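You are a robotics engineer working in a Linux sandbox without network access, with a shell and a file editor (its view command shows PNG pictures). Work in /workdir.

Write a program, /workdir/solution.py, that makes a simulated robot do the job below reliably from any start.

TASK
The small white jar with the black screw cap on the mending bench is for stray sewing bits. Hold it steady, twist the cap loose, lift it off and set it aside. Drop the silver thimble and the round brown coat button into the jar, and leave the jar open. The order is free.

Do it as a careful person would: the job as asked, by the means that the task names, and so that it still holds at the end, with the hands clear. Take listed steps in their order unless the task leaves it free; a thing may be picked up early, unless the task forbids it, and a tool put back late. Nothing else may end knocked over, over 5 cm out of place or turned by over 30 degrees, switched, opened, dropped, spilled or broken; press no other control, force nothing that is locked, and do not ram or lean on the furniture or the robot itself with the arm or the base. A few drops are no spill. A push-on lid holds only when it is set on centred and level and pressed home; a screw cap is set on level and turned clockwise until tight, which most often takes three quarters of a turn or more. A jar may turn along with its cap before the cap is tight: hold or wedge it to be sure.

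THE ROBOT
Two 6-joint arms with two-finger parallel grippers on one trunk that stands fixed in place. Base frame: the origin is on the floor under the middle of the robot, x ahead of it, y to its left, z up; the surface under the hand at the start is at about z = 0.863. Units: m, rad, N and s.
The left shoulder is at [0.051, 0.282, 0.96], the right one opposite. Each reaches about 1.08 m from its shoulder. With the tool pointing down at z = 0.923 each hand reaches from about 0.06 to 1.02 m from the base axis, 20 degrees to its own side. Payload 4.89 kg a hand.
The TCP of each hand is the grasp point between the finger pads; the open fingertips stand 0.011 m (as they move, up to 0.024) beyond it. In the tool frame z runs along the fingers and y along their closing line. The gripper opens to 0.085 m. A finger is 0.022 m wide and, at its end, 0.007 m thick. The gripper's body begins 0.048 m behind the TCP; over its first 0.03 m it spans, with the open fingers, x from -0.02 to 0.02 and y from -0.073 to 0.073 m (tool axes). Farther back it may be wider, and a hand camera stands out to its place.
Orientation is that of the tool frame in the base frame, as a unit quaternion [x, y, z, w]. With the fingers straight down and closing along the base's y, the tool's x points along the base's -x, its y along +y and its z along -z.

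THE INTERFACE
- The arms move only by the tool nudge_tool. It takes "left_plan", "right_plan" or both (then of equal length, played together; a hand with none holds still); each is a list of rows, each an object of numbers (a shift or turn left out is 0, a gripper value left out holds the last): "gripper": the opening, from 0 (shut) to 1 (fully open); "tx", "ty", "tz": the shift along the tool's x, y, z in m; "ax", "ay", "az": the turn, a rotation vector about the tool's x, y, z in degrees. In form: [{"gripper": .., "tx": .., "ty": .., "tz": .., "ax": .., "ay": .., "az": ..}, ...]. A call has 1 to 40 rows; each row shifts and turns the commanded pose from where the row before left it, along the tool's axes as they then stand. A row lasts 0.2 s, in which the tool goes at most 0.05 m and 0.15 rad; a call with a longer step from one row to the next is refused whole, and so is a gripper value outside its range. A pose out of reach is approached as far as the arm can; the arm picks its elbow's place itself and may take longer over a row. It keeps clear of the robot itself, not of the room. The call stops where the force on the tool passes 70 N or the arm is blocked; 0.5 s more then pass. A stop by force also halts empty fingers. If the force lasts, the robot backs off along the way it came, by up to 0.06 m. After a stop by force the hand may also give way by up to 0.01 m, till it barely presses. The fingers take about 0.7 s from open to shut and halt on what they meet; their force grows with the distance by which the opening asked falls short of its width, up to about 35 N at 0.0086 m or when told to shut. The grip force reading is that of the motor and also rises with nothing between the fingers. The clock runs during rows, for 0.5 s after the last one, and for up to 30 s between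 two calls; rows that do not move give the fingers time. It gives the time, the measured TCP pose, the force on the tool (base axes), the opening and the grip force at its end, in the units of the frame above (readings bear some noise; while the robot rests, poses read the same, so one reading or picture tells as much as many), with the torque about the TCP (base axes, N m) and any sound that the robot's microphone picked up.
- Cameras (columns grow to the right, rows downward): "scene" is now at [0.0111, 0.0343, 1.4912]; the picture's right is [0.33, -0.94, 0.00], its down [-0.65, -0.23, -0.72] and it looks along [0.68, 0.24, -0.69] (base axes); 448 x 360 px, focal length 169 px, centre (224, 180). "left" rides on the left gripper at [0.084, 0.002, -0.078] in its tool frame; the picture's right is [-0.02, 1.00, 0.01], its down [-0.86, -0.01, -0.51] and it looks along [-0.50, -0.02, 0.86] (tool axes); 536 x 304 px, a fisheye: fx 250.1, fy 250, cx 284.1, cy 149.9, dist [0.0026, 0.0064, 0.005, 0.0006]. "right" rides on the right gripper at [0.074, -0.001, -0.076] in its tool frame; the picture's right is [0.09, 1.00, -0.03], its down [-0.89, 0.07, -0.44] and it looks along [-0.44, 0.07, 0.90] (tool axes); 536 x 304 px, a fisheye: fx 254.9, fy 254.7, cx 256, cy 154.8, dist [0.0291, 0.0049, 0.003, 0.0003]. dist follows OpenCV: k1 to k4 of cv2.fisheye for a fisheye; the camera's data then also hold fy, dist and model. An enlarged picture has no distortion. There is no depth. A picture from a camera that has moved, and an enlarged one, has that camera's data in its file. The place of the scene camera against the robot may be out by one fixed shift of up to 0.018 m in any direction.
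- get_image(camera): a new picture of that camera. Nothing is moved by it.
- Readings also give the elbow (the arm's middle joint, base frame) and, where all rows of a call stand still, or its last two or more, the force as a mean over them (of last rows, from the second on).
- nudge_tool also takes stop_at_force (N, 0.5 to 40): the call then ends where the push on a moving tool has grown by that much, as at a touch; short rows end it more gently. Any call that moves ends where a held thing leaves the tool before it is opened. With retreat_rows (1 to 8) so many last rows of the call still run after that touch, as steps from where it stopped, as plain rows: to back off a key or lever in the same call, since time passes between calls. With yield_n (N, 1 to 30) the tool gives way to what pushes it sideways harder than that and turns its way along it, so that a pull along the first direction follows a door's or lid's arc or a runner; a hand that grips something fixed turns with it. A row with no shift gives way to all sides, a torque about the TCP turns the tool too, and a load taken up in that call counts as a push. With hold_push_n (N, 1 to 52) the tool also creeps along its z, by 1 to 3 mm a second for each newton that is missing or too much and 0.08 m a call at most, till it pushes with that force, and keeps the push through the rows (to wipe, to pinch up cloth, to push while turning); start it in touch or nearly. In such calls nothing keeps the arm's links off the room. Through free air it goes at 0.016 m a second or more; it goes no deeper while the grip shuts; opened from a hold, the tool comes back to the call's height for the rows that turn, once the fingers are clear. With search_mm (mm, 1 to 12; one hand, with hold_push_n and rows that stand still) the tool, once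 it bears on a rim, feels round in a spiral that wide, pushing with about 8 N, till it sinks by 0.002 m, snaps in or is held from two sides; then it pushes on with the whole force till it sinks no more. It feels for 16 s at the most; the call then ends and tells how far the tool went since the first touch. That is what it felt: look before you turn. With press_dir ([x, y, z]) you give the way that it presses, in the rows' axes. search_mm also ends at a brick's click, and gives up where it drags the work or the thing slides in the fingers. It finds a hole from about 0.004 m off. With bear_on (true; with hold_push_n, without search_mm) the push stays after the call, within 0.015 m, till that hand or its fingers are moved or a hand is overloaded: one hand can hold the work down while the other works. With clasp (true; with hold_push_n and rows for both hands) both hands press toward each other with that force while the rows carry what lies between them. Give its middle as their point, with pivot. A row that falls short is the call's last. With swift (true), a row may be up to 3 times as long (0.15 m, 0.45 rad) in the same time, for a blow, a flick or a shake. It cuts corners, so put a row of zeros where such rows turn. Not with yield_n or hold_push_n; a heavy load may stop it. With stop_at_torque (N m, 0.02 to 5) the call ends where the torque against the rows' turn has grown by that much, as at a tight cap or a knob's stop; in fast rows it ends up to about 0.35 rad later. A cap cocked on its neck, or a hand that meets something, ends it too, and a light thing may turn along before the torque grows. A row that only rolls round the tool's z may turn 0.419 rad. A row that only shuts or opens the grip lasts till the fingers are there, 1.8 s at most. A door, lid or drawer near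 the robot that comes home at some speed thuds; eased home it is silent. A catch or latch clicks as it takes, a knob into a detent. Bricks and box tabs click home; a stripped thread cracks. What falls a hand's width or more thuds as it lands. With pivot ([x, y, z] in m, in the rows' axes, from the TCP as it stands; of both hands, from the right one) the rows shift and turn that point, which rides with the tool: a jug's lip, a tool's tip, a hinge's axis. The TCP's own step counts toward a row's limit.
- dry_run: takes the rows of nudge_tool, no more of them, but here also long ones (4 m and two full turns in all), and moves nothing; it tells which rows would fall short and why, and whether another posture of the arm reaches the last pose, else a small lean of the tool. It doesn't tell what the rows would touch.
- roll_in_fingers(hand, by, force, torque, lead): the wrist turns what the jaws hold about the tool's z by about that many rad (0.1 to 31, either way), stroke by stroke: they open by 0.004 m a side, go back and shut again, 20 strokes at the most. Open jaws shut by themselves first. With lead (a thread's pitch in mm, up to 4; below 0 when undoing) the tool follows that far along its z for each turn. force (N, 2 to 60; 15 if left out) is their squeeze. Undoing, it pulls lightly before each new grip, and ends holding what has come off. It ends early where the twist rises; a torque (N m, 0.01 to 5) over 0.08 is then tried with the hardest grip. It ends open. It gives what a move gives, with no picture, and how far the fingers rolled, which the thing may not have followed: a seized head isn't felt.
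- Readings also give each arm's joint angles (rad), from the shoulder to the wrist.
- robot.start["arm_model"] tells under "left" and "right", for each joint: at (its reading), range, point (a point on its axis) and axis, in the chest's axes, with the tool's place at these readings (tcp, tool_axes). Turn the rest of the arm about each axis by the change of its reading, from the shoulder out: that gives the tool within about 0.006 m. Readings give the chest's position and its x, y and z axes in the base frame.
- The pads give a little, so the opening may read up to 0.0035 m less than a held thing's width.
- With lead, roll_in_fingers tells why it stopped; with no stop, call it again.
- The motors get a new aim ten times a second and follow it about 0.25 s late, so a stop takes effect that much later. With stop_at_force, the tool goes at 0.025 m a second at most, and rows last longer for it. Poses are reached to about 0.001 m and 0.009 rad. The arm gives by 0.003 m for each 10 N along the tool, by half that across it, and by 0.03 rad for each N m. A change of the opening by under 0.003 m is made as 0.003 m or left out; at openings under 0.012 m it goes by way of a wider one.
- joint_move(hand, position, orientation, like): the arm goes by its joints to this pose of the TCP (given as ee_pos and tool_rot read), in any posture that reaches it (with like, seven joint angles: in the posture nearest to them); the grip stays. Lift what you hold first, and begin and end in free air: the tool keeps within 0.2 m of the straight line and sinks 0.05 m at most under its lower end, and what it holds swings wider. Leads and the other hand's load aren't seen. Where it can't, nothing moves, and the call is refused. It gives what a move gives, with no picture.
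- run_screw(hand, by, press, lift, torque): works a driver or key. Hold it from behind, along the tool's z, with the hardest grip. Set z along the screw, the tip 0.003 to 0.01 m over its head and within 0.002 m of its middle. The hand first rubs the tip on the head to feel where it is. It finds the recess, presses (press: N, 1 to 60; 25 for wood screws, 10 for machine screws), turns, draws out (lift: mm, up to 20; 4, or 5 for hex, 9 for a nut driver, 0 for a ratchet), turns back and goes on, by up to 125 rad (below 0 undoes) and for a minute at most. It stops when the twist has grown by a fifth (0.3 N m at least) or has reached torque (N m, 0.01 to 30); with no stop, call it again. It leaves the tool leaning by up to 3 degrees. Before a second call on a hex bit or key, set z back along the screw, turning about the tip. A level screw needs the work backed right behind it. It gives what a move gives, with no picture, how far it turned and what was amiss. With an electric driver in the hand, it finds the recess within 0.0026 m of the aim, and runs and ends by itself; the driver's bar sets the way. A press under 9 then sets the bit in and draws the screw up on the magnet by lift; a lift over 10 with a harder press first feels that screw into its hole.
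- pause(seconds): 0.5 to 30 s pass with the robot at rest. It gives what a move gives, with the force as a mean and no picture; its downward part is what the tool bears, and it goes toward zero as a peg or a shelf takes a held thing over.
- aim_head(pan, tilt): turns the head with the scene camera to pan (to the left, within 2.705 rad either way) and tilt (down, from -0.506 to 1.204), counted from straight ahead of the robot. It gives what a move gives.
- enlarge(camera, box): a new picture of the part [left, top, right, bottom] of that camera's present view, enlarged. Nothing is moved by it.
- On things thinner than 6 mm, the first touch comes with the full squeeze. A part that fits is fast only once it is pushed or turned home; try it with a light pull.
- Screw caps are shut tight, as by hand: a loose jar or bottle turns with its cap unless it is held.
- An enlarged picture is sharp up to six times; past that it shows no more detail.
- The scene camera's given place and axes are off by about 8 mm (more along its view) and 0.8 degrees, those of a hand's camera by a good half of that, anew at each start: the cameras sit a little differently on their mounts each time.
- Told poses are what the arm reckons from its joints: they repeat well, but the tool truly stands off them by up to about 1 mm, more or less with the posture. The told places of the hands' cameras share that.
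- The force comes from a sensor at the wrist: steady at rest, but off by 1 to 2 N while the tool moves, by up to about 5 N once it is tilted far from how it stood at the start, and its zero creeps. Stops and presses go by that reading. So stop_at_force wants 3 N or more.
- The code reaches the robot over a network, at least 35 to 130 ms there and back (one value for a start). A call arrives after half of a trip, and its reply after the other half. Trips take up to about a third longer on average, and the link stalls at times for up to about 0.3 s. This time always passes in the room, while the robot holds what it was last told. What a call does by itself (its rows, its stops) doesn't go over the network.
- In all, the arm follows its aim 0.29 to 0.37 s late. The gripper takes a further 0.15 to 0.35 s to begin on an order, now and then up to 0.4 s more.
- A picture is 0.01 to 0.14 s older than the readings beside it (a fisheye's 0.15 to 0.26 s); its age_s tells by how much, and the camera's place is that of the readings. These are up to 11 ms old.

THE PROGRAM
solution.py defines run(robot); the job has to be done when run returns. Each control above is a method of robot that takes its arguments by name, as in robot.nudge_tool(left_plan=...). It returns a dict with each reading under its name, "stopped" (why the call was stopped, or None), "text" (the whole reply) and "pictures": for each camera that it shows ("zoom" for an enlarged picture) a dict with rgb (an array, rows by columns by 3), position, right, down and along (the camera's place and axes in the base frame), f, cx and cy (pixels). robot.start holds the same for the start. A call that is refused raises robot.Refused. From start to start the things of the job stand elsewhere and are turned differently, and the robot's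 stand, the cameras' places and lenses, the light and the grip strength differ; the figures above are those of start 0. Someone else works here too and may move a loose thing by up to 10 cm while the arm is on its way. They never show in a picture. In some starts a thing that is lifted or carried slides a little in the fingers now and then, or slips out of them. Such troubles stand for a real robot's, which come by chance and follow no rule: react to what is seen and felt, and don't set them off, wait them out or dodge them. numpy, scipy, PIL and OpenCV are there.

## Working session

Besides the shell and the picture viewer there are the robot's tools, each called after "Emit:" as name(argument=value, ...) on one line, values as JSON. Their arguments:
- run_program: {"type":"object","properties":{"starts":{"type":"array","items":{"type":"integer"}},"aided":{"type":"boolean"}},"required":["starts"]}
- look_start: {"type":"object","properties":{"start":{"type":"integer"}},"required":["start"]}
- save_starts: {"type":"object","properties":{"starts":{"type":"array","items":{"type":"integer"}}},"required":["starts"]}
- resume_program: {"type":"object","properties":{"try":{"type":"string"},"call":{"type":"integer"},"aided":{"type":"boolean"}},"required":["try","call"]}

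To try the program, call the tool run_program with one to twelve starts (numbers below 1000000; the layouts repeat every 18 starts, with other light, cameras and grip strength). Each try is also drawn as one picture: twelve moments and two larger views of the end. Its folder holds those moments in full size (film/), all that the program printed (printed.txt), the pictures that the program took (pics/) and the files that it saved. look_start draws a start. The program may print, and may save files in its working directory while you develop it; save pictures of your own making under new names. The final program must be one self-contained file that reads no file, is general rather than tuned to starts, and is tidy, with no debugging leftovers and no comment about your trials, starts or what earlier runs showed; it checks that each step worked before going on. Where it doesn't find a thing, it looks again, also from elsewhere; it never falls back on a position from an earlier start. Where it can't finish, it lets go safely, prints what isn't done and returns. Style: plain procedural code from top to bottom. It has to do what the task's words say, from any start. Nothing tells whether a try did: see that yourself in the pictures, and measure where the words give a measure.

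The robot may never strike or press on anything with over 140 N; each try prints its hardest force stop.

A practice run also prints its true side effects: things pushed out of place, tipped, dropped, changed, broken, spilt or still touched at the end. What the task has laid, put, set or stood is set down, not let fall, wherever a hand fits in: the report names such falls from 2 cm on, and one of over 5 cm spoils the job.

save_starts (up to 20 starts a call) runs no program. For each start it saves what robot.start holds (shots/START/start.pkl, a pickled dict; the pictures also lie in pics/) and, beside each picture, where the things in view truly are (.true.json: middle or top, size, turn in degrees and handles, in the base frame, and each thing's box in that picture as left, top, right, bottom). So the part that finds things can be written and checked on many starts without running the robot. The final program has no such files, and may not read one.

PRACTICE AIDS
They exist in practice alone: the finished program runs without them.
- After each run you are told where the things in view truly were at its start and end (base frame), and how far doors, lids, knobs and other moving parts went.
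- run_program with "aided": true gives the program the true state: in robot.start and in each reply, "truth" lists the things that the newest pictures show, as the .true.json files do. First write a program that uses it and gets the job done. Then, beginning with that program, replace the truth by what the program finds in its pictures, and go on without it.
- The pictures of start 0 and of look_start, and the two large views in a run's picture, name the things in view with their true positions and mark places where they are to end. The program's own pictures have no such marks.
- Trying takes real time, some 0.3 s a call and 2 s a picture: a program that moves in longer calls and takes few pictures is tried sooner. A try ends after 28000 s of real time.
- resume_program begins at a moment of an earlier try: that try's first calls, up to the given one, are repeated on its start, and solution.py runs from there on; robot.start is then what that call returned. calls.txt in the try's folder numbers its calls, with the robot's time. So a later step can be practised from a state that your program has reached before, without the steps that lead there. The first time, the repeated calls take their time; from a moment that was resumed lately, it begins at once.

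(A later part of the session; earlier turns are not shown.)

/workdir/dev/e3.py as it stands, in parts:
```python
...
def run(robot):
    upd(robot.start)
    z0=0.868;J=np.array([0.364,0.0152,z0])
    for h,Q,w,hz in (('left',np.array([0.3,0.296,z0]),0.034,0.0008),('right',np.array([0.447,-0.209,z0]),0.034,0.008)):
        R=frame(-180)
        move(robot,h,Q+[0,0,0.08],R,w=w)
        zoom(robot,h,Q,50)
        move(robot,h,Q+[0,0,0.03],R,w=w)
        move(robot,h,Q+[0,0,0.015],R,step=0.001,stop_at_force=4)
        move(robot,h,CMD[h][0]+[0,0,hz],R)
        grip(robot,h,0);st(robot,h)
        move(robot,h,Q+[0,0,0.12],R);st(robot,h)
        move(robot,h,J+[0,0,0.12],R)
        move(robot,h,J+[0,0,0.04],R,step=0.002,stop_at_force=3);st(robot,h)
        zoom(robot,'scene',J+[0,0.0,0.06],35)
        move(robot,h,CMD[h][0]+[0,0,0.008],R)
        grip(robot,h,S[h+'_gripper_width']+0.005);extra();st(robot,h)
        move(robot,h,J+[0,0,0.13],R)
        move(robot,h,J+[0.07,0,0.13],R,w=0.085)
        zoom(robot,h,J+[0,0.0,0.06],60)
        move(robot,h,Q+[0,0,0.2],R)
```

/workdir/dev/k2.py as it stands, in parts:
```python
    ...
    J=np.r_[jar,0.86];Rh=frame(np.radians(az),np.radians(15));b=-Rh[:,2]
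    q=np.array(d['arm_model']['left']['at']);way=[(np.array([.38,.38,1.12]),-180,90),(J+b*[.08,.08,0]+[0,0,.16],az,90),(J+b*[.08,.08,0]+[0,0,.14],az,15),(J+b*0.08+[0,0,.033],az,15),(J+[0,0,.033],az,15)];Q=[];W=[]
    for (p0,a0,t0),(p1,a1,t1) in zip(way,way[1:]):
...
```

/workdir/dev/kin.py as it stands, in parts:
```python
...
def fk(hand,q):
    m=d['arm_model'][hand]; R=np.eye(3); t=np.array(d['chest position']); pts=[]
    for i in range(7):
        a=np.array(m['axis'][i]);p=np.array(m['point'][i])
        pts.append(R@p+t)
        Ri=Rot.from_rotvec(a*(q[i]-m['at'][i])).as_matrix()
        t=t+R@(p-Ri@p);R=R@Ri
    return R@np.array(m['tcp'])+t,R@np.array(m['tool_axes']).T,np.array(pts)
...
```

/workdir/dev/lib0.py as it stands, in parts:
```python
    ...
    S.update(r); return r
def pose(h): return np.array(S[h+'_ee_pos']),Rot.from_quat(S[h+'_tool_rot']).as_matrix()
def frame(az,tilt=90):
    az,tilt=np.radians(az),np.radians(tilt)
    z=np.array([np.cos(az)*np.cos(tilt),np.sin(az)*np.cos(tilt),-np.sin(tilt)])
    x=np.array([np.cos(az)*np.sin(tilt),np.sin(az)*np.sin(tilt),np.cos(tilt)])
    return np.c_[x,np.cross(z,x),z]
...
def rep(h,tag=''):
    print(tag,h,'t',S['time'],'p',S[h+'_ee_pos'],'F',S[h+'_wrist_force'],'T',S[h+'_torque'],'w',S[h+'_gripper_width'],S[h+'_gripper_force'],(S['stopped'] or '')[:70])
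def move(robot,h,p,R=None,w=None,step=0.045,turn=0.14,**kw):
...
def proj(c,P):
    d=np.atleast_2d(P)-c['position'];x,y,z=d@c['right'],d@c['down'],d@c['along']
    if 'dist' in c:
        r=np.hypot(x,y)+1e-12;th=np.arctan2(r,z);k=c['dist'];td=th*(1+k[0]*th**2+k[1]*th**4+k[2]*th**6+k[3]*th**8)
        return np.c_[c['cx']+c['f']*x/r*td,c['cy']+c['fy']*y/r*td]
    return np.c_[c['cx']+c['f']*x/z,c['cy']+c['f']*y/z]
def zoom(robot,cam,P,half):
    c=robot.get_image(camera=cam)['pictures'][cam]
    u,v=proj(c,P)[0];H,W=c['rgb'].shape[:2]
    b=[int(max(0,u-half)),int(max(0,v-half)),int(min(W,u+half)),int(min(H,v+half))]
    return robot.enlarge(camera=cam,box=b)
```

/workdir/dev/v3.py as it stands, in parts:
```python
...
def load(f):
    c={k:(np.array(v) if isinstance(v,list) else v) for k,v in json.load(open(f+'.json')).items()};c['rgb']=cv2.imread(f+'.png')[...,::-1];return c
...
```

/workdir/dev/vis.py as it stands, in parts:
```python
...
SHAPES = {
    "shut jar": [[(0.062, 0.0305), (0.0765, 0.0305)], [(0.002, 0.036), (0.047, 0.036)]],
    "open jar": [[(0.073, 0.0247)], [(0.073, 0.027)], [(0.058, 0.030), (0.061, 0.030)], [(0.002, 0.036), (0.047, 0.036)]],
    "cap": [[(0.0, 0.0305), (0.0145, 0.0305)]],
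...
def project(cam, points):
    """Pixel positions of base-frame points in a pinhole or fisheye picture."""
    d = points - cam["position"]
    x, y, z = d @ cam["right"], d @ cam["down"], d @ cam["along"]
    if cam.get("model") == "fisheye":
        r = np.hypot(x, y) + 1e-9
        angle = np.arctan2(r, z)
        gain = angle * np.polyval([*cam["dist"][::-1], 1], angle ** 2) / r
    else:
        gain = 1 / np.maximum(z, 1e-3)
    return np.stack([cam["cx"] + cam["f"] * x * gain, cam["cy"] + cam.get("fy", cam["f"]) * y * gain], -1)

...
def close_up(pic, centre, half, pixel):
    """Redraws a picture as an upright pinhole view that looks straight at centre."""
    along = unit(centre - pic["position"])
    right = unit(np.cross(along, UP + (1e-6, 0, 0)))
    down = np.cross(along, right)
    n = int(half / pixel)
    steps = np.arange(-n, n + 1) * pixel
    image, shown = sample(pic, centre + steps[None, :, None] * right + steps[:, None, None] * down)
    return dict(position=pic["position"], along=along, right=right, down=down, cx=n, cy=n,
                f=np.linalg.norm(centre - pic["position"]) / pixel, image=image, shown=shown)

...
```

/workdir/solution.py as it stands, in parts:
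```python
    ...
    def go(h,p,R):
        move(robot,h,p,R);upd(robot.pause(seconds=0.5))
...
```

View /workdir/dev/m1.png

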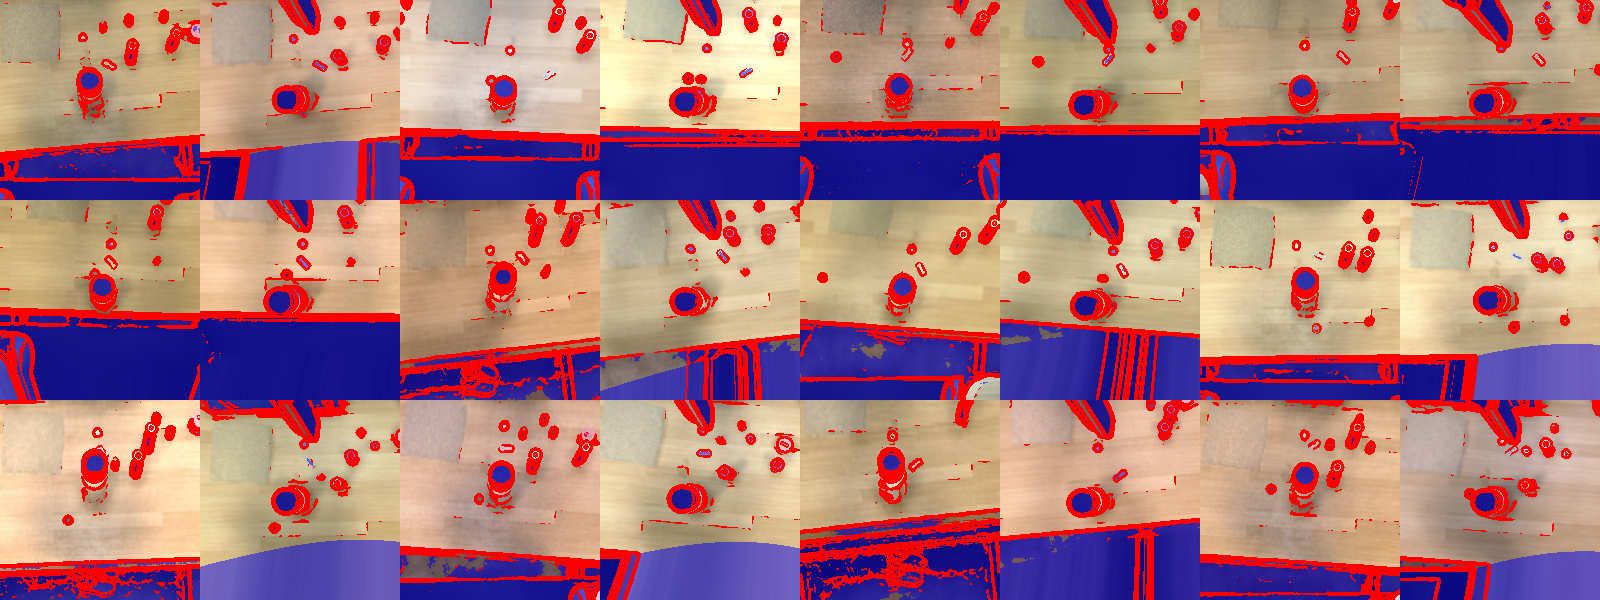

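```bash
cd /workdir && cat > dev/main.py <<'E'
"""Opens the jar, sets its cap aside and drops the thimble and the brown coat button into it.

The left hand holds the jar from the side while the right one unscrews the cap from above.
Things are found by fitting the edges of their round shapes to enlarged pictures, and
heights by touch. Lengths are in metres, angles in degrees.
"""
import cv2
import numpy as np
from scipy.spatial.transform import Rotation

UP = np.array([0.0, 0.0, 1.0])
SIDES = {"left": 1, "right": -1}
CAMERA_AXES = ("right", "down", "along")

ROUGH_BENCH = 0.863   # the stated height of the bench, used until the first touch
JAR_HEIGHT = 0.077    # with its cap on
RIM_HEIGHT = 0.073
JAR_RADIUS = 0.036
CAP_HEIGHT = 0.015
CAP_DEPTH = 0.013     # how far the fingertips reach down the side of the cap
CAP_PITCH = 0.0035
HOLD_HEIGHT = 0.033   # where the left hand takes the jar
HOLD_TILT = 15
HOVER = 0.13          # at this height the hand and its load pass over the jar
LOOKOUT = 0.28        # height of a hand that surveys the bench
PICK_WIDTH = 0.036

# Each shape lists its parts from the top down; a part is the hull of (height, radius) rings.
SHAPES = {
    "shut jar": [[(0.058, 0.0307), (0.0765, 0.0307)], [(0.004, 0.036), (0.042, 0.036)]],
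    "open jar": [[(0.073, 0.025)], [(0.073, 0.0278)], [(0.057, 0.0305), (0.063, 0.0298)],
                 [(0.004, 0.036), (0.042, 0.036)]],
    "cap": [[(0.0005, 0.0305), (0.0145, 0.0305)]],
    "thimble": [[(0.0008, 0.0093), (0.016, 0.0063), (0.0182, 0.005), (0.0192, 0.003)]],
    "button": [[(0.003, 0.0082)], [(0.0012, 0.0118), (0.0025, 0.0117)]],
    "bobbin": [[(0.012, 0.0032)], [(0.0115, 0.01)], [(0.001, 0.0098)]],
}
UPRIGHT = [UP]
ANY_WAY_UP = [UP, -UP] + [np.array([np.cos(a), np.sin(a), -0.18]) / np.hypot(1, 0.18)
                          for a in np.radians(np.arange(0, 360, 15))]
HELD_WIDTHS = {"jar": (0.064, 0.079), "cap": (0.054, 0.067), "thimble": (0.009, 0.022), "button": (0.018, 0.027)}


# ---------------------------------------------------------------- pictures

def unit(v):
    return v / np.linalg.norm(v)


def apart(a, b):
    """Level distance between points."""
    return np.linalg.norm((a - b)[..., :2], axis=-1)


def project(cam, points):
    """Pixel positions of base-frame points in a pinhole or fisheye picture."""
    x, y, z = ((points - cam["position"]) @ cam[axis] for axis in CAMERA_AXES)
    if cam.get("model") == "fisheye":
        r = np.hypot(x, y) + 1e-9
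        angle = np.arctan2(r, z)
        gain = angle * np.polyval([*cam["dist"][::-1], 1], angle ** 2) / r
    else:
        gain = 1 / np.maximum(z, 1e-3)
    return np.stack([cam["cx"] + cam["f"] * x * gain, cam["cy"] + cam.get("fy", cam["f"]) * y * gain], -1)


def sample(pic, points):
    """The picture's log colours at a grid of points, and which of the points it shows."""
    uv = project(pic, points).astype(np.float32)
    rgb = pic["rgb"].astype(np.float32)
    height, width = rgb.shape[:2]
    shown = ((uv >= 0) & (uv <= (width - 1, height - 1))).all(-1)
    stride = np.median(np.linalg.norm(np.diff(uv, axis=1), axis=-1))
    if 1.5 < stride < 20:
        rgb = cv2.GaussianBlur(rgb, (0, 0), 0.35 * stride)
    return np.log(cv2.remap(rgb, uv, None, cv2.INTER_LINEAR, borderMode=cv2.BORDER_REPLICATE) + 15), shown


def level_grid(centre, half, cell):
    steps = np.arange(-half, half, cell)
    return centre + np.stack(np.meshgrid(steps, steps, [0.0], indexing="ij"), -1)[:, :, 0]


def polar_grid(centre, radii):
    turn = np.radians(np.arange(0, 360, 10))[:, None, None]
    return centre + radii[None, :, None] * (np.cos(turn) * (1, 0, 0) + np.sin(turn) * (0, 1, 0))


def close_up(pic, centre, half, pixel):
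    """Redraws a picture as an upright pinhole view that looks straight at centre."""
    along = unit(centre - pic["position"])
    right = unit(np.cross(along, UP + (1e-6, 0, 0)))
    down = np.cross(along, right)
    n = int(half / pixel)
    steps = np.arange(-n, n + 1) * pixel
    image, shown = sample(pic, centre + steps[None, :, None] * right + steps[:, None, None] * down)
    return dict(position=pic["position"], along=along, right=right, down=down, cx=n, cy=n,
                f=np.linalg.norm(centre - pic["position"]) / pixel, image=image, shown=shown)


def edge_maps(view):
    """For each of 16 directions: how clearly, from 0 to 1, a pixel lies on an edge across it."""
    gy, gx = np.gradient(cv2.GaussianBlur(view["image"], (0, 0), 1.0), axis=(0, 1))
    channel = np.argmax(gx ** 2 + gy ** 2, -1)[..., None]
    gx, gy = (np.take_along_axis(g, channel, -1)[..., 0] for g in (gx, gy))
    size = np.hypot(gx, gy) + 1e-6
    ridge = size / cv2.dilate(size, np.ones((3, 3))) * np.clip((size - 0.008) / 0.02, 0, 1) * view["shown"]
    return [ridge * cv2.pow((gx * np.cos(a) + gy * np.sin(a)) / size, 8)
            for a in np.arange(16, dtype=np.float32) * np.float32(np.pi / 16)]


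def solid(shape, axis):
    """Points on each part of a shape that rests on the origin with its axis as given."""
    side = unit(np.cross(axis, (0.6, 0.5, 0.4)))
    turn = np.radians(np.arange(0, 360, 7.5))[:, None]
    circle = np.cos(turn) * side + np.sin(turn) * np.cross(axis, side)
    parts = [np.vstack([h * axis + r * circle for h, r in rings]) for rings in SHAPES[shape]]
    if axis[2] < 1:
        body = np.vstack(parts)
        parts = [part - [*(axis[:2] * (body @ axis).max() / 2), body[:, 2].min()] for part in parts]
    return parts


def outline(view, parts):
    """Rows of (column, row, direction of 16) along the edges that no earlier part hides."""
    hulls, found = [], []
    for part in parts:
        hull = cv2.convexHull(project(view, part).astype(np.float32))[:, 0]
        loop = np.vstack([hull, hull[:1]])
        length = np.r_[0, np.cumsum(np.linalg.norm(np.diff(loop, axis=0), axis=1))]
        at = np.linspace(0, length[-1], int(length[-1] / 3) + 1, endpoint=False)
        points = np.c_[np.interp(at, length, loop[:, 0]), np.interp(at, length, loop[:, 1])]
        way = np.roll(points, -1, 0) - np.roll(points, 1, 0)
        normals = np.arctan2(way[:, 0], -way[:, 1]) * 16 / np.pi
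        found += [(u, v, normal) for (u, v), normal in zip(points, normals)
                  if all(cv2.pointPolygonTest(cover, (u, v), True) < -1.5 for cover in hulls)]
        hulls.append(hull)
    return np.round(found).astype(int)


def match(pic, shape, guess, reach, axes=UPRIGHT):
    """The best fit of a shape's edges within reach of guess; its score runs from 0 to 1."""
    size = np.vstack(SHAPES[shape]).max(0)
    if size[1] > 0.02:
        pixel, scales = 0.0007, np.arange(0.86, 1.15, 0.02)
    else:
        pixel, scales = 0.0004, np.arange(0.91, 1.1, 0.03)
    best = dict(place=guess)
    for window in (reach, 4 * pixel):
        place, n = best["place"], int(window / pixel)
        view = close_up(pic, place + UP * size[0] / 2, window + np.hypot(*size) + 0.01, pixel)
        edges = edge_maps(view)
        best = dict(score=-1)
        for axis in axes:
            parts = solid(shape, axis)
            middle = parts[0].mean(0)
            for scale in scales:
                points = outline(view, [place + middle + scale * (part - middle) for part in parts])
                points[:, :2] = np.clip(points[:, :2], n, 2 * view["cx"] - n)
                votes = sum(edges[k % 16][v - n:v + n + 1, u - n:u + n + 1] for u, v, k in points)
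                _, score, _, shift = cv2.minMaxLoc(votes / len(points))
                if score > best["score"]:
                    u, v = project(view, place + middle) + shift - n - view["cx"]
                    ray = unit(view["f"] * view["along"] + u * view["right"] + v * view["down"])
                    hit = view["position"] + ray * (place + middle - view["position"])[2] / ray[2]
                    best = dict(shape=shape, score=score, place=hit - middle, middle=hit, ray=ray, axis=axis)
        axes = [best["axis"]]
    return best


def darkness(pic, place):
    """How much darker a button's rim is than the bench round it; its face may be pale with glare."""
    rim, _ = sample(pic, polar_grid(place + UP * 0.002, np.arange(0.007, 0.012, 0.0003)))
    bench, _ = sample(pic, polar_grid(place, np.arange(0.016, 0.022, 0.0006)))
    return np.median(bench.mean(-1)) - np.median(rim.mean(-1).min(1))


def recognise(pic, name, guess, reach, axes):
    """The fit of the thimble or the brown button near guess, or None if it is something else."""
    fit = match(pic, name, guess, reach, axes)
    if fit["score"] < 0.6 or (name == "button" and darkness(pic, fit["place"]) < 0.4):
        return None
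    rivals = [match(pic, other, fit["place"], 0.008) for other in ("thimble", "button", "bobbin") if other != name]
    return fit if all(fit["score"] > rival["score"] + 0.04 for rival in rivals) else None


def like_bench(image, known):
    """Where a top view has about the colour of the lighter half of its known part."""
    light = image.mean(-1)
    change = image - np.median(image[known & (light >= np.median(light[known]) - 0.1)], axis=0)
    shade = change.mean(-1)
    return (np.linalg.norm(change - shade[..., None], axis=-1) < 0.22) & (np.abs(shade) < 0.6)


def spots(pic, centre, half, radius):
    """Places where something of about that radius stands out from the bench, the clearest first."""
    points = level_grid(centre, half, radius / 5)
    image, shown = sample(pic, points)
    if not shown.any():
        return []
    around = cv2.medianBlur((image * 45).astype(np.uint8), 35).astype(np.float32) / 45
    odd = cv2.GaussianBlur(np.linalg.norm(image - around, axis=-1), (0, 0), 2.2)
    ring = [np.roll(odd, (round(11 * np.cos(a)), round(11 * np.sin(a))), (0, 1))
            for a in np.radians(np.arange(0, 360, 30))]
    clear = (odd - 1.5 * np.sort(ring, axis=0)[7]) * shown * like_bench(around, shown)
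    peaks = (clear == cv2.dilate(clear, np.ones((11, 11)))) & (clear > 0.1)
    return list(points[peaks][np.argsort(-clear[peaks])])


def bare_bench(pics, points, centre):
    """Which points of a level grid at least one of the pictures shows as bare bench."""
    bare = np.zeros(points.shape[:2], bool)
    for pic in pics:
        image, shown = sample(pic, points)
        known = shown & (apart(points, centre) < 0.15)
        if known.any():
            steep = np.hypot(*np.gradient(cv2.GaussianBlur(image, (0, 0), 1.0), axis=(0, 1))).max(-1) > 0.07
            plain = (shown & like_bench(image, known) & ~steep).astype(np.uint8)
            _, patches = cv2.connectedComponents(plain, connectivity=4)
            bare |= (patches > 0) & (np.bincount(patches[known], minlength=patches.max() + 1)[patches] > 400)
    return bare


# ---------------------------------------------------------------- arms

def tool_axes(yaw, tilt):
    """The tool's axes with its camera side toward yaw and its fingers tilt below level."""
    return Rotation.from_euler("ZYZ", [yaw, 90 + tilt, 180], degrees=True).as_matrix()


def tool_pose(rig, hand):
    return np.array(rig["now"][hand + "_ee_pos"]), Rotation.from_quat(rig["now"][hand + "_tool_rot"]).as_matrix()


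def measured_aim(rig, hand):
    """The hand's measured pose as (x, y, z, yaw, tilt)."""
    position, axes = tool_pose(rig, hand)
    yaw, tilt = np.degrees([np.arctan2(axes[0, 1], -axes[1, 1]), np.arctan2(-axes[2, 2], axes[2, 0])])
    return np.r_[position, yaw % 360, tilt]


def tip_reach(width):
    """How far the fingertips stand beyond the TCP at an opening."""
    return np.interp(width, (0.022, 0.03, 0.04, 0.061, 0.085), (0.024, 0.0236, 0.0224, 0.0188, 0.011))


def plan_rows(start, goal, step):
    """Rows that take the tool straight from one (x, y, z, yaw, tilt) to another."""
    change = goal - start
    count = int(max(np.linalg.norm(change[:3]) / step, np.linalg.norm(change[3:]) / 8)) + 1
    way = np.linspace(start, goal, count + 1)
    rows = []
    for a, b in zip(way, way[1:]):
        back = tool_axes(*a[3:]).T
        turn = Rotation.from_matrix(back @ tool_axes(*b[3:])).as_rotvec(degrees=True)
        rows.append(dict(zip(("tx", "ty", "tz", "ax", "ay", "az"), np.r_[back @ (b - a)[:3], turn].tolist())))
    return rows


def move(rig, hand, position, yaw=None, tilt=None, step=0.04, touch=None):
    """Moves a hand in a straight line. False if it was stopped, as by a touch of that force."""
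    start = rig["aim"][hand]
    goal = np.r_[position, start[3] if yaw is None else yaw, start[4] if tilt is None else tilt]
    if np.allclose(start, goal):
        return True
    rows = plan_rows(start, goal, step) + ([] if touch else [{"tz": 0.0}] * 2)
    options = {"stop_at_force": touch} if touch else {}
    for first in range(0, len(rows), 40):
        rig["now"] = rig["robot"].nudge_tool(**{hand + "_plan": rows[first:first + 40]}, **options)
        if rig["now"]["stopped"]:
            break
    weights = np.array([1, 1, 1, 0.002, 0.002])
    measured = measured_aim(rig, hand)
    way = (goal - start) * weights
    share = (measured - start) * weights @ way / (way @ way) if rig["now"]["stopped"] else 1
    on_line = start + share * (goal - start)
    strayed = np.linalg.norm((measured - on_line) * weights) > 0.012
    rig["aim"][hand] = measured if strayed else on_line
    return not (strayed or rig["now"]["stopped"])


def shift(rig, hand, by, **options):
    return move(rig, hand, rig["aim"][hand][:3] + by, **options)


def rise(rig, hand, **options):
    """Takes a hand straight up to where it passes over the loose things."""
    return shift(rig, hand, UP * max(0.0, rig["bench"] + HOVER - rig["aim"][hand][2]), **options)


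def set_grip(rig, hand, width):
    rig["now"] = rig["robot"].nudge_tool(**{hand + "_plan": [{"gripper": min(1.0, width / 0.085)}]})


def opening(rig, hand):
    return rig["now"][hand + "_gripper_width"]


def holds(rig, hand, name):
    return HELD_WIDTHS[name][0] < opening(rig, hand) < HELD_WIDTHS[name][1]


def in_reach(rig, hand, goals):
    """Whether the arm can pass through these (x, y, z, yaw, tilt) one after the other."""
    way = [rig["aim"][hand], *goals]
    rows = [row for a, b in zip(way, way[1:]) for row in plan_rows(a, b, 0.2)]
    return "fall short" not in rig["robot"].dry_run(**{hand + "_plan": rows[:40]})["text"]


def park(rig, hand):
    """Sends a hand, open, to its own side, where it is out of the way and overlooks the bench."""
    side, jar = SIDES[hand], rig["jar"]
    rise(rig, hand)
    move(rig, hand, (np.clip(jar[0], 0.32, 0.62), side * max(0.32, side * jar[1] + 0.3), rig["bench"] + LOOKOUT), 180, 80)
    if opening(rig, hand) < 0.08:
        set_grip(rig, hand, 0.085)


# ---------------------------------------------------------------- looking

def picture(rig, camera, centre=None, half=0.0):
    """A picture with corrected camera data: the whole view, or enlarged round centre (None if out of view)."""
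    robot, error = rig["robot"], rig["camera error"][camera]
    cam = rig["cameras"][camera]
    if camera in SIDES:
        position, axes = tool_pose(rig, camera)
        cam = dict(cam, position=position + axes @ cam["position"], **{a: axes @ cam[a] for a in CAMERA_AXES})
        error = axes @ error
    if centre is None:
        pic = robot.get_image(camera=camera)["pictures"][camera]
    else:
        size = np.array(cam["rgb"].shape[1::-1])
        middle = project(cam, centre - error)
        if (middle < 4).any() or (middle > size - 4).any():
            return None
        span = max(1.15 * half * cam["f"] / np.linalg.norm(centre - cam["position"]), size[0] / 13)
        box = np.r_[np.maximum(middle - span, 0), np.minimum(middle + span, size)]
        pic = robot.enlarge(camera=camera, box=box.astype(int).tolist())["pictures"]["zoom"]
    return dict(pic, position=pic["position"] + error)


def viewpoints(rig, cameras):
    """Yields the camera to look with: first with the hands parked, then from other places."""
    for hand in SIDES:
        park(rig, hand)
    yield from cameras
    for hand, side in SIDES.items():
        x, _, z = rig["aim"][hand][:3]
        for aside, tilt in ((0.3, 110), (0.08, 105), (0.03, 70)):
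            move(rig, hand, (x, rig["jar"][1] + side * aside, z), 180, tilt)
            yield hand
        park(rig, hand)


def sight_jar(rig, camera, guess, reach):
    """The better fit of the shut and the open jar near guess."""
    pic = picture(rig, camera, guess + UP * 0.06, 0.055 + reach)
    if pic is None:
        return dict(shape=None, score=0)
    return max((match(pic, shape, guess, reach) for shape in ("shut jar", "open jar")), key=lambda fit: fit["score"])


def find_jar(rig):
    """Searches the bench for the jar and notes its place. Returns its fit."""
    for camera in viewpoints(rig, ("scene", "right", "left")):
        top = np.array([0.5, 0.0, rig["jar"][2] + 0.07])
        for spot in spots(picture(rig, camera), top, 0.42, 0.03)[:8]:
            fit = sight_jar(rig, camera, spot - UP * 0.07, 0.025)
            if fit["score"] > 0.55:
                rig["jar"] = fit["place"]
                for hand in SIDES:
                    park(rig, hand)
                return fit
    raise RuntimeError("the jar isn't to be seen standing on the bench")


def track_jar(rig, hand, reach=0.012):
    """Updates the jar's place from a hand's camera. Returns its fit, or None if it has gone."""
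    fit = sight_jar(rig, hand, rig["jar"], reach)
    if fit["score"] < 0.4:
        return None
    rig["jar"] = fit["place"]
    return fit


def look_for(rig, camera, name, hint, axes):
    """Looks over one camera's view for the thimble or the button, beginning near hint."""
    centre = np.array([rig["jar"][0] + 0.05, rig["jar"][1], rig["bench"] + 0.005])
    places = [spot - UP * 0.005 for spot in spots(picture(rig, camera), centre, 0.55, 0.011)
              if abs(spot[0] - centre[0]) < 0.42 and apart(spot, rig["jar"]) > JAR_RADIUS]
    for place in sorted(places[:24], key=lambda place: apart(place, hint)):
        if any(apart(place, wrong) < 0.015 for wrong in rig["mistaken"][name]):
            continue
        pic = picture(rig, camera, place, 0.04)
        fit = pic and recognise(pic, name, place, 0.012, axes)
        if fit:
            return fit
    return None


def search(rig, name, hint, axes):
    """Searches the whole bench for the thimble or the button. Returns its fit, or None."""
    for camera in viewpoints(rig, ("scene", "right", "left")):
        fit = look_for(rig, camera, name, hint, axes)
        if fit:
            return fit
    return None


# ---------------------------------------------------------------- getting ready

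def set_up(robot):
    """The record of what is known about the robot and the bench."""
    rig = {"robot": robot, "now": robot.start, "bench": ROUGH_BENCH, "jar": np.array([0.4, 0.0, ROUGH_BENCH]),
           "aim": {}, "base": {}, "cameras": {}, "mistaken": {"thimble": [], "button": []},
           "camera error": {camera: np.zeros(3) for camera in ("scene", *SIDES)}}
    for hand in SIDES:
        position, axes = tool_pose(rig, hand)
        cam = robot.start["pictures"][hand]
        rig["cameras"][hand] = dict(cam, position=axes.T @ (cam["position"] - position),
                                    **{a: axes.T @ cam[a] for a in CAMERA_AXES})
        rig["aim"][hand] = measured_aim(rig, hand)
        rig["base"][hand] = np.add(robot.start["chest position"], robot.start["arm_model"][hand]["point"][0])
    robot.aim_head(pan=0.0, tilt=0.9)
    robot.pause(seconds=0.5)
    rig["cameras"]["scene"] = robot.get_image(camera="scene")["pictures"]["scene"]
    return rig


def feel_height(rig):
    """Touches the top of the cap, which gives the heights of the jar and the bench."""
    move(rig, "right", rig["jar"] + UP * (HOVER + 0.04), 180, 90)
    if not track_jar(rig, "right", 0.045):
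        return False
    set_grip(rig, "right", 0.02)
    top = rig["jar"] + UP * (JAR_HEIGHT + tip_reach(0.02))
    move(rig, "right", top + UP * 0.025)
    touched = not move(rig, "right", top - UP * 0.025, step=0.002, touch=5)
    foot = tool_pose(rig, "right")[0][2] - tip_reach(0.02) - JAR_HEIGHT
    move(rig, "right", rig["jar"] + UP * (HOVER + 0.04))
    set_grip(rig, "right", 0.085)
    if not (touched and track_jar(rig, "right")):
        return False
    rig["bench"] = rig["jar"][2] = foot
    return True


def calibrate(rig, hand):
    """Sights the jar from three sides. The rays must meet, which tells where the camera truly sits."""
    left_sides, right_sides, start = [], [], rig["jar"]
    for yaw, back in ((110, 0.0), (180, 0.04), (250, 0.0)):
        move(rig, hand, start + UP * (HOVER + 0.02) - tool_axes(yaw, 90)[:, 0] * back, yaw, 90)
        fit = track_jar(rig, hand, 0.03)
        if not fit:
            return False
        across = np.eye(3) - np.outer(fit["ray"], fit["ray"])
        left_sides.append(across @ np.c_[tool_pose(rig, hand)[1], -np.eye(3, 2)])
        right_sides.append(across @ (start - fit["place"]))
    matrix, wanted = np.vstack(left_sides), np.concatenate(right_sides)
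    answer = np.linalg.lstsq(matrix, wanted, rcond=None)[0]
    if np.abs(matrix @ answer - wanted).max() > 0.0015 or np.linalg.norm(answer[:3]) > 0.03:
        return False
    rig["camera error"][hand] += answer[:3]
    rig["jar"] = start + [*answer[3:], 0]
    park(rig, hand)
    return True


def calibrate_scene(rig):
    """Shifts the scene camera so that it sees the jar where the hands found it."""
    fit = sight_jar(rig, "scene", rig["jar"], 0.04)
    if fit["score"] > 0.55:
        rig["camera error"]["scene"] += rig["jar"] - fit["place"]


def at_the_jar(rig, step, *arguments):
    """Does a step that needs the jar's place, finding the jar anew each time that it fails."""
    for _ in range(4):
        if step(rig, *arguments):
            return
        find_jar(rig)
    raise RuntimeError(f"the step '{step.__name__}' failed again and again")


# ---------------------------------------------------------------- the cap

def hold_yaw(rig):
    """The way for the left fingers to point so that the wrist lies level, well above the bench."""
    x, y, _ = rig["jar"] - rig["base"]["left"]
    wrist_to_tcp = 0.361
    level = np.degrees(np.arctan2(y, x) - np.arccos(min(1.0, wrist_to_tcp / np.hypot(x, y))))
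    return min(level + 354, 255)


def leave_jar(rig):
    """Opens the tilted left hand and takes it away from the jar."""
    set_grip(rig, "left", 0.085)
    shift(rig, "left", -0.03 * tool_pose(rig, "left")[1][:, 2], step=0.01)
    rise(rig, "left", step=0.02)
    shift(rig, "left", UP * 0.03, tilt=90)
    park(rig, "left")


def hold_jar(rig):
    """Takes the body of the jar from the side with the left hand, looking at it before each stage."""
    yaw = hold_yaw(rig)
    back = -tool_axes(yaw, HOLD_TILT)[:, 2]
    move(rig, "left", rig["jar"] + back * 0.04 + UP * (HOVER + 0.02), yaw, 90)
    going = move(rig, "left", rig["jar"] + back * 0.04 + UP * (HOVER - 0.02), yaw, HOLD_TILT)
    for gap in (0.04, 0.0):
        going = (going and track_jar(rig, "left")
                 and move(rig, "left", rig["jar"] + back * gap + UP * HOLD_HEIGHT, step=0.005, touch=8))
    if going:
        set_grip(rig, "left", 0.0)
        if holds(rig, "left", "jar"):
            return True
    leave_jar(rig)
    return False


def places_for_cap(rig):
    """Bare places on the bench to the right of the jar, the best first."""
    jar, cell = rig["jar"], 0.003
    points = level_grid(jar, 0.4, cell)
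    bare = bare_bench([picture(rig, "scene"), picture(rig, "right")], points, jar + (0.03, -0.1, 0))
    room = cv2.distanceTransform(bare.astype(np.uint8), cv2.DIST_L2, 5) * cell
    from_arm = apart(points, rig["base"]["right"])
    usable = ((room > 0.04) & (points[..., 1] < jar[1] - 0.07) & (points[..., 0] < jar[0] + 0.12)
              & (np.abs(apart(points, jar) - 0.23) < 0.1) & (from_arm > 0.25) & (from_arm < 0.82))
    worth = np.minimum(room, 0.08) - 0.1 * apart(points, jar)
    places = []
    while usable.any() and len(places) < 3:
        places.append(points[usable][np.argmax(worth[usable])])
        usable &= apart(points, places[-1]) > 0.06
    if not places:
        raise RuntimeError("there is no bare place for the cap")
    return places


def unscrew(rig):
    """Turns the cap anticlockwise, stroke by stroke, until a light pull lifts it. True if it is in the hand."""
    middle, swing = rig["aim"]["left"][3], 50
    grip = rig["jar"] + UP * (JAR_HEIGHT - CAP_DEPTH + tip_reach(0.061))
    move(rig, "right", grip + UP * 0.08 + tool_axes(middle, 90)[:, 0] * 0.03, middle - swing, 90)
    move(rig, "right", grip + UP * 0.025)
    set_grip(rig, "right", 0.078)
    if not move(rig, "right", grip, step=0.004, touch=6):
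        return False
    for stroke in range(12):
        set_grip(rig, "right", 0.0)
        if not holds(rig, "right", "cap"):
            return False
        risen = grip + UP * min(CAP_PITCH * 2 * swing / 360 * (stroke + 1), 0.005)
        move(rig, "right", risen, middle + swing)
        if stroke >= 2 and shift(rig, "right", UP * 0.016, step=0.001, touch=7):
            shift(rig, "right", UP * 0.015, yaw=middle, step=0.01)
            return holds(rig, "right", "cap")
        set_grip(rig, "right", 0.073)
        move(rig, "right", risen, middle - swing)
    return False


def set_cap_down(rig, places):
    """Carries the cap to the first of the places where it meets the bench itself, and lets go."""
    carry = rig["aim"]["right"][2] - rig["bench"]
    resting = CAP_HEIGHT - CAP_DEPTH + tip_reach(0.061)
    for place in places:
        shift(rig, "right", UP * (rig["bench"] + carry - rig["aim"]["right"][2]))
        if move(rig, "right", place + UP * carry, step=0.025) and move(rig, "right", place + UP * (resting + 0.03), step=0.02):
            move(rig, "right", place + UP * (resting - 0.01), step=0.002, touch=5)
        if not holds(rig, "right", "cap") or rig["aim"]["right"][2] < rig["bench"] + resting + 0.009:
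            break
    set_grip(rig, "right", 0.078)
    rise(rig, "right", step=0.02)


def open_jar(rig):
    """Holds the jar, takes its cap off and sets it aside. True if the jar is then seen to be open."""
    if not hold_jar(rig):
        return False
    places = places_for_cap(rig)
    if unscrew(rig):
        set_cap_down(rig, places)
    else:
        set_grip(rig, "right", 0.078)
    rise(rig, "right")
    park(rig, "right")
    leave_jar(rig)
    return find_jar(rig)["shape"] == "open jar"


# ---------------------------------------------------------------- the thimble and the button

def choose_hand(rig, place):
    """The nearer hand of those that reach both the place and the jar; the other one is parked."""
    for hand in SIDES:
        park(rig, hand)
    way = [np.r_[spot + UP * height, 180, 90]
           for spot, height in ((place, HOVER), (place, 0.025), (place, HOVER), (rig["jar"], HOVER))]
    for hand in sorted(SIDES, key=lambda hand: apart(place, rig["base"][hand])):
        if in_reach(rig, hand, way):
            return hand
    return None


def look_closely(rig, hand, name, place, axes):
    """Hovers over a find and checks it, from a side where the jar doesn't hide it."""
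    def hidden(yaw):
        sight_line = place + np.outer(np.linspace(0, 0.04, 5), tool_axes(yaw, 90)[:, 0])
        return apart(sight_line, rig["jar"]).min() < JAR_RADIUS + 0.012

    for yaw in sorted((180, 215, 145, 250, 110), key=hidden)[:3]:
        move(rig, hand, place + UP * HOVER, yaw, 90)
        pic = picture(rig, hand, place, 0.05)
        fit = pic and recognise(pic, name, place, 0.025, axes)
        if fit:
            return fit
    return None


def plan_pick(rig, hand, fit):
    """The place and yaw for the fingers that keep them clearest of the jar and other things."""
    place = fit["place"]
    points = level_grid(place, 0.15, 0.003)
    bare = bare_bench([picture(rig, hand), picture(rig, "scene")], points, place)
    clutter = points[~bare & (apart(points, place) > 0.024)] - place
    jar_wall = polar_grid(rig["jar"], np.array([JAR_RADIUS]))[:, 0] - place

    def gaps(things, yaw):
        return np.linalg.norm(np.maximum(np.abs(things @ tool_axes(yaw, 90))[:, :2] - (0.018, 0.05), 0), axis=1)

    def cost(yaw):
        askew = abs(fit["axis"] @ tool_axes(yaw, 90)[:, 1])
        return (abs(yaw - 180) / 90 + 20 * askew ** 2 + 0.05 * np.exp(-gaps(clutter, yaw) / 0.004).sum()
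                + 5 * np.exp(-gaps(jar_wall, yaw) / 0.005).sum())

    crowding = np.clip(JAR_RADIUS + 0.026 - apart(place, rig["jar"]), 0, 0.006)
    return place + crowding * unit((place - rig["jar"]) * (1, 1, 0)), min(range(90, 271, 5), key=cost)


def pick(rig, hand, name, fit):
    """Straddles the thing, feels for the bench and grips it. True if it comes up in the fingers."""
    place, yaw = plan_pick(rig, hand, fit)
    move(rig, hand, place + UP * HOVER, yaw)
    set_grip(rig, hand, PICK_WIDTH)
    down = place + UP * tip_reach(PICK_WIDTH)
    if (move(rig, hand, down + UP * 0.006, step=0.005, touch=5)
            and not move(rig, hand, down - UP * 0.008, step=0.001, touch=4)):
        standing = name == "thimble" and abs(fit["axis"][2]) == 1
        shift(rig, hand, UP * (0.006 if standing else 0.0005))
        set_grip(rig, hand, 0.0)
        if holds(rig, hand, name):
            rise(rig, hand, step=0.02)
            return holds(rig, hand, name)
        set_grip(rig, hand, PICK_WIDTH)
    return False


def lay_down(rig, hand, place):
    """Puts what the hand holds back on the bench."""
    rise(rig, hand)
    move(rig, hand, place + UP * HOVER, step=0.025)
    move(rig, hand, place + UP * 0.01, step=0.003, touch=5)
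    set_grip(rig, hand, opening(rig, hand) + 0.012)
    rise(rig, hand)


def drop_in(rig, hand, name):
    """Carries the thing to the jar and lets it go right at the mouth. True if it did so."""
    source = rig["aim"][hand].copy()
    beyond = -0.015 * tool_axes(180, 90)[:, 0]
    arrived = move(rig, hand, rig["jar"] + beyond + UP * HOVER, 180, step=0.03)
    fit = arrived and track_jar(rig, hand, 0.03)
    if fit and fit["shape"] == "open jar":
        mouth = rig["jar"] + UP * (RIM_HEIGHT + tip_reach(opening(rig, hand)) + 0.002)
        if (move(rig, hand, mouth + UP * 0.025, step=0.02) and move(rig, hand, mouth, step=0.004, touch=5)
                and holds(rig, hand, name)):
            set_grip(rig, hand, opening(rig, hand) + 0.008)
            rig["now"] = rig["robot"].pause(seconds=0.5)
            return True
    if holds(rig, hand, name):
        rise(rig, hand)
        move(rig, hand, source[:3], source[3], step=0.03)
        lay_down(rig, hand, np.r_[source[:2], rig["bench"]])
    return False


def look_inside(rig, hand):
    """A picture of the jar's floor from straight above."""
    rise(rig, hand)
    camera = tool_axes(180, 75) @ (rig["cameras"][hand]["position"] + rig["camera error"][hand])
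    move(rig, hand, rig["jar"] - camera * (1, 1, 0) + UP * HOVER, 180, 75)
    return picture(rig, hand, rig["jar"] + UP * RIM_HEIGHT, 0.04)


def put_in_jar(rig, name):
    """Finds the thimble or the button and drops it into the jar, fetching it anew if it gets away."""
    hint, axes = rig["jar"], UPRIGHT
    for _ in range(7):
        found = search(rig, name, hint, axes)
        if not found:
            if name == "button" or axes is ANY_WAY_UP:
                return False
            axes = ANY_WAY_UP
            continue
        hint = found["place"]
        hand = choose_hand(rig, hint)
        fit = hand and look_closely(rig, hand, name, hint, axes)
        if not fit:
            rig["mistaken"][name].append(hint)
            continue
        if pick(rig, hand, name, fit) and drop_in(rig, hand, name):
            look_inside(rig, hand)
            return True
        hint = rig["aim"][hand][:3]
        axes = ANY_WAY_UP if name == "thimble" else UPRIGHT
        find_jar(rig)
    return False


# ---------------------------------------------------------------- the job

def clear_hands(rig):
    """Lets go of whatever is still held and takes both hands away."""
    for hand in ("right", "left"):
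        if rig["aim"][hand][4] < 45:
            leave_jar(rig)
        park(rig, hand)


def run(robot):
    rig = set_up(robot)
    undone = {"jar": "the jar isn't open", "button": "the brown button isn't in the jar",
              "thimble": "the thimble isn't in the jar"}
    try:
        find_jar(rig)
        at_the_jar(rig, feel_height)
        at_the_jar(rig, calibrate, "right")
        at_the_jar(rig, calibrate, "left")
        calibrate_scene(rig)
        at_the_jar(rig, open_jar)
        del undone["jar"]
        for name in ("button", "thimble"):
            if put_in_jar(rig, name):
                del undone[name]
    except (RuntimeError, robot.Refused) as trouble:
        print("Stopped:", trouble)
    clear_hands(rig)
    print("Not done: " + "; ".join(undone.values()) if undone else "Done: the thimble and the button are in the open jar.")
E
cat > dev/dbg.py <<'E'


# ---- debug wrapper
import pickle as _pk, time as _time
np.set_printoptions(precision=4, suppress=True, linewidth=200)
_D = {"depth": 0, "rig": None, "keep": [], "truth": {}}
def _fmt(v):
    if isinstance(v, dict):
        if "score" in v: return "fit(%s %.2f %s%s)" % (v["shape"], v["score"], v.get("place"), "" if v.get("axis", UP)[2] == 1 else " axis %s" % v["axis"].round(2))
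        return "" if "robot" in v or "rgb" in v else str(v)
    if isinstance(v, list): return "list%d" % len(v) + (str(v[0]) if v and len(v) < 4 and v is not UPRIGHT else "")
    if isinstance(v, (float, np.floating)): return "%.4f" % v
    return getattr(v, "__name__", str(v))
def _wrap(name, pre=False):
    f = globals().get(name)
    if f is None: return
    def g(*a, **k):
        args = " ".join(_fmt(x) for x in list(a) + list(k.values()))
        if pre: print("  " * _D["depth"] + ">", name, args)
        _D["depth"] += 1
        try: r = f(*a, **k)
        finally: _D["depth"] -= 1
        if name == "set_up": _D["rig"] = r
        rig = _D["rig"]; ex = ""
        if name in ("move", "set_grip"):
            n = rig["now"]; h = a[1]
            ex = "p%s F%s Tz%s w%s %s" % (n[h + "_ee_pos"], n[h + "_wrist_force"], n[h + "_torque"][2], n[h + "_gripper_width"],
                 [l[:200] for l in n["text"].split("\n") if not l.startswith(("left_", "right_", "left joints", "right joints", "chest", "head", "time"))] or "")
        if name.startswith("calibrate"): ex = str(rig["camera error"]) + str(rig["jar"])
        if name == "look_inside": _D["keep"].append(("inside", r, rig["jar"].copy(), dict(_D["truth"])))
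        if name == "recognise": _D["keep"].append(("rec", a, r, dict(_D["truth"])))
        print("  " * _D["depth"] + "%.0f" % (rig["now"]["time"] if rig else 0), name, args, "->", _fmt(r), ex)
        return r
    g.__name__ = name
    globals()[name] = g
for _n in "set_up move set_grip match darkness recognise sight_jar in_reach plan_pick places_for_cap look_inside calibrate_scene choose_hand seen_inside".split(): _wrap(_n)
for _n in "find_jar look_for feel_height calibrate hold_jar unscrew set_cap_down open_jar look_closely pick drop_in lay_down put_in_jar".split(): _wrap(_n, True)
class _Spy:
    def __init__(s, robot): s.r = robot; s.start = robot.start; s.Refused = robot.Refused; s.see(robot.start)
    def see(s, r):
        for t in r.get("truth") or []:
            if t["name"] in ("odds jar", "odds jar cap", "thimble", "coat button"):
                v = (t["centre"], t["tilt"])
                if t["name"] == "coat button":
                    if v not in _D.setdefault("bs", []): _D["bs"].append(v); print("TRUE", t["name"], v, t["yaw"])
                    _D["truth"]["buttons"] = list(_D["bs"])
                elif _D["truth"].get(t["name"]) != v: _D["truth"][t["name"]] = v; print("TRUE", t["name"], v, t["yaw"])
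        return r
    def __getattr__(s, n):
        return lambda **k: s.see(getattr(s.r, n)(**k))
_run = run
def run(robot):
    t0 = _time.process_time()
    try: _run(_Spy(robot))
    finally:
        _pk.dump(_D["keep"], open("keep.pkl", "wb"))
        print("cpu %.0f" % (_time.process_time() - t0)); print(" " * 3000)
E
cat dev/main.py dev/dbg.py > solution.py
cat > dev/t1.py <<'E'
import sys,pickle;sys.path.insert(0,'dev')
from main import *
import lib0
print(np.abs(tool_axes(250,15)-lib0.frame(250,15)).max(),np.abs(tool_axes(180,90)-lib0.frame(180,90)).max())
print(measured_aim({'now':{'left_ee_pos':[0,0,0],'left_tool_rot':Rotation.from_matrix(tool_axes(250,110)).as_quat()}},'left'))
D=pickle.load(open('dev/D.pkl','rb'))
for w in(0,1):print(np.sort([darkness(x['pic'],x['m']['place']) for x in D if x['n']=='button' and x['white']==w and x['m']['score']>0.5]).round(2))
for name in('thimble','button'):
  for n in('thimble','button','bobbin'):
    print(name,'on',n,[(v,sum(bool(recognise(x['pic'],name,x['m']['place'],0.012,UPRIGHT)) for x in D if x['n']==n and (x['cam'] if x['cam']=='scene' else x['tag'])==v)) for v in('scene','far','near')])
E
python3 dev/t1.py; df -h /workdir | tail -1; du -sh runs
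```

```text
1.6653345369377348e-16 1.2246467991473532e-16
[  0.   0.   0. 250. 110.]
[0.86 0.89 0.91 0.92 0.97 1.   1.01 1.01 1.05 1.06 1.08 1.09 1.1  1.11 1.11 1.12 1.12 1.12 1.13 1.14 1.14 1.15 1.16 1.16 1.17 1.17 1.18 1.21 1.21 1.21 1.24
 1.26 1.26 1.26 1.35 1.4 ]
[-0.1  -0.03 -0.02  0.01  0.02  0.03  0.03  0.04  0.04  0.05  0.05  0.06  0.07  0.09  0.09  0.1   0.1   0.1   0.12  0.13  0.14  0.14  0.15  0.16  0.2 ]
thimble on thimble [('scene', 9), ('far', 11), ('near', 11)]
thimble on button [('scene', 0), ('far', 0), ('near', 0)]
thimble on bobbin [('scene', 0), ('far', 0), ('near', 0)]
button on thimble [('scene', 1), ('far', 0), ('near', 0)]
button on button [('scene', 12), ('far', 12), ('near', 12)]
button on bobbin [('scene', 0), ('far', 0), ('near', 0)]
/dev/vda        252G  1.9G   80G   3% /
323M	runs
```

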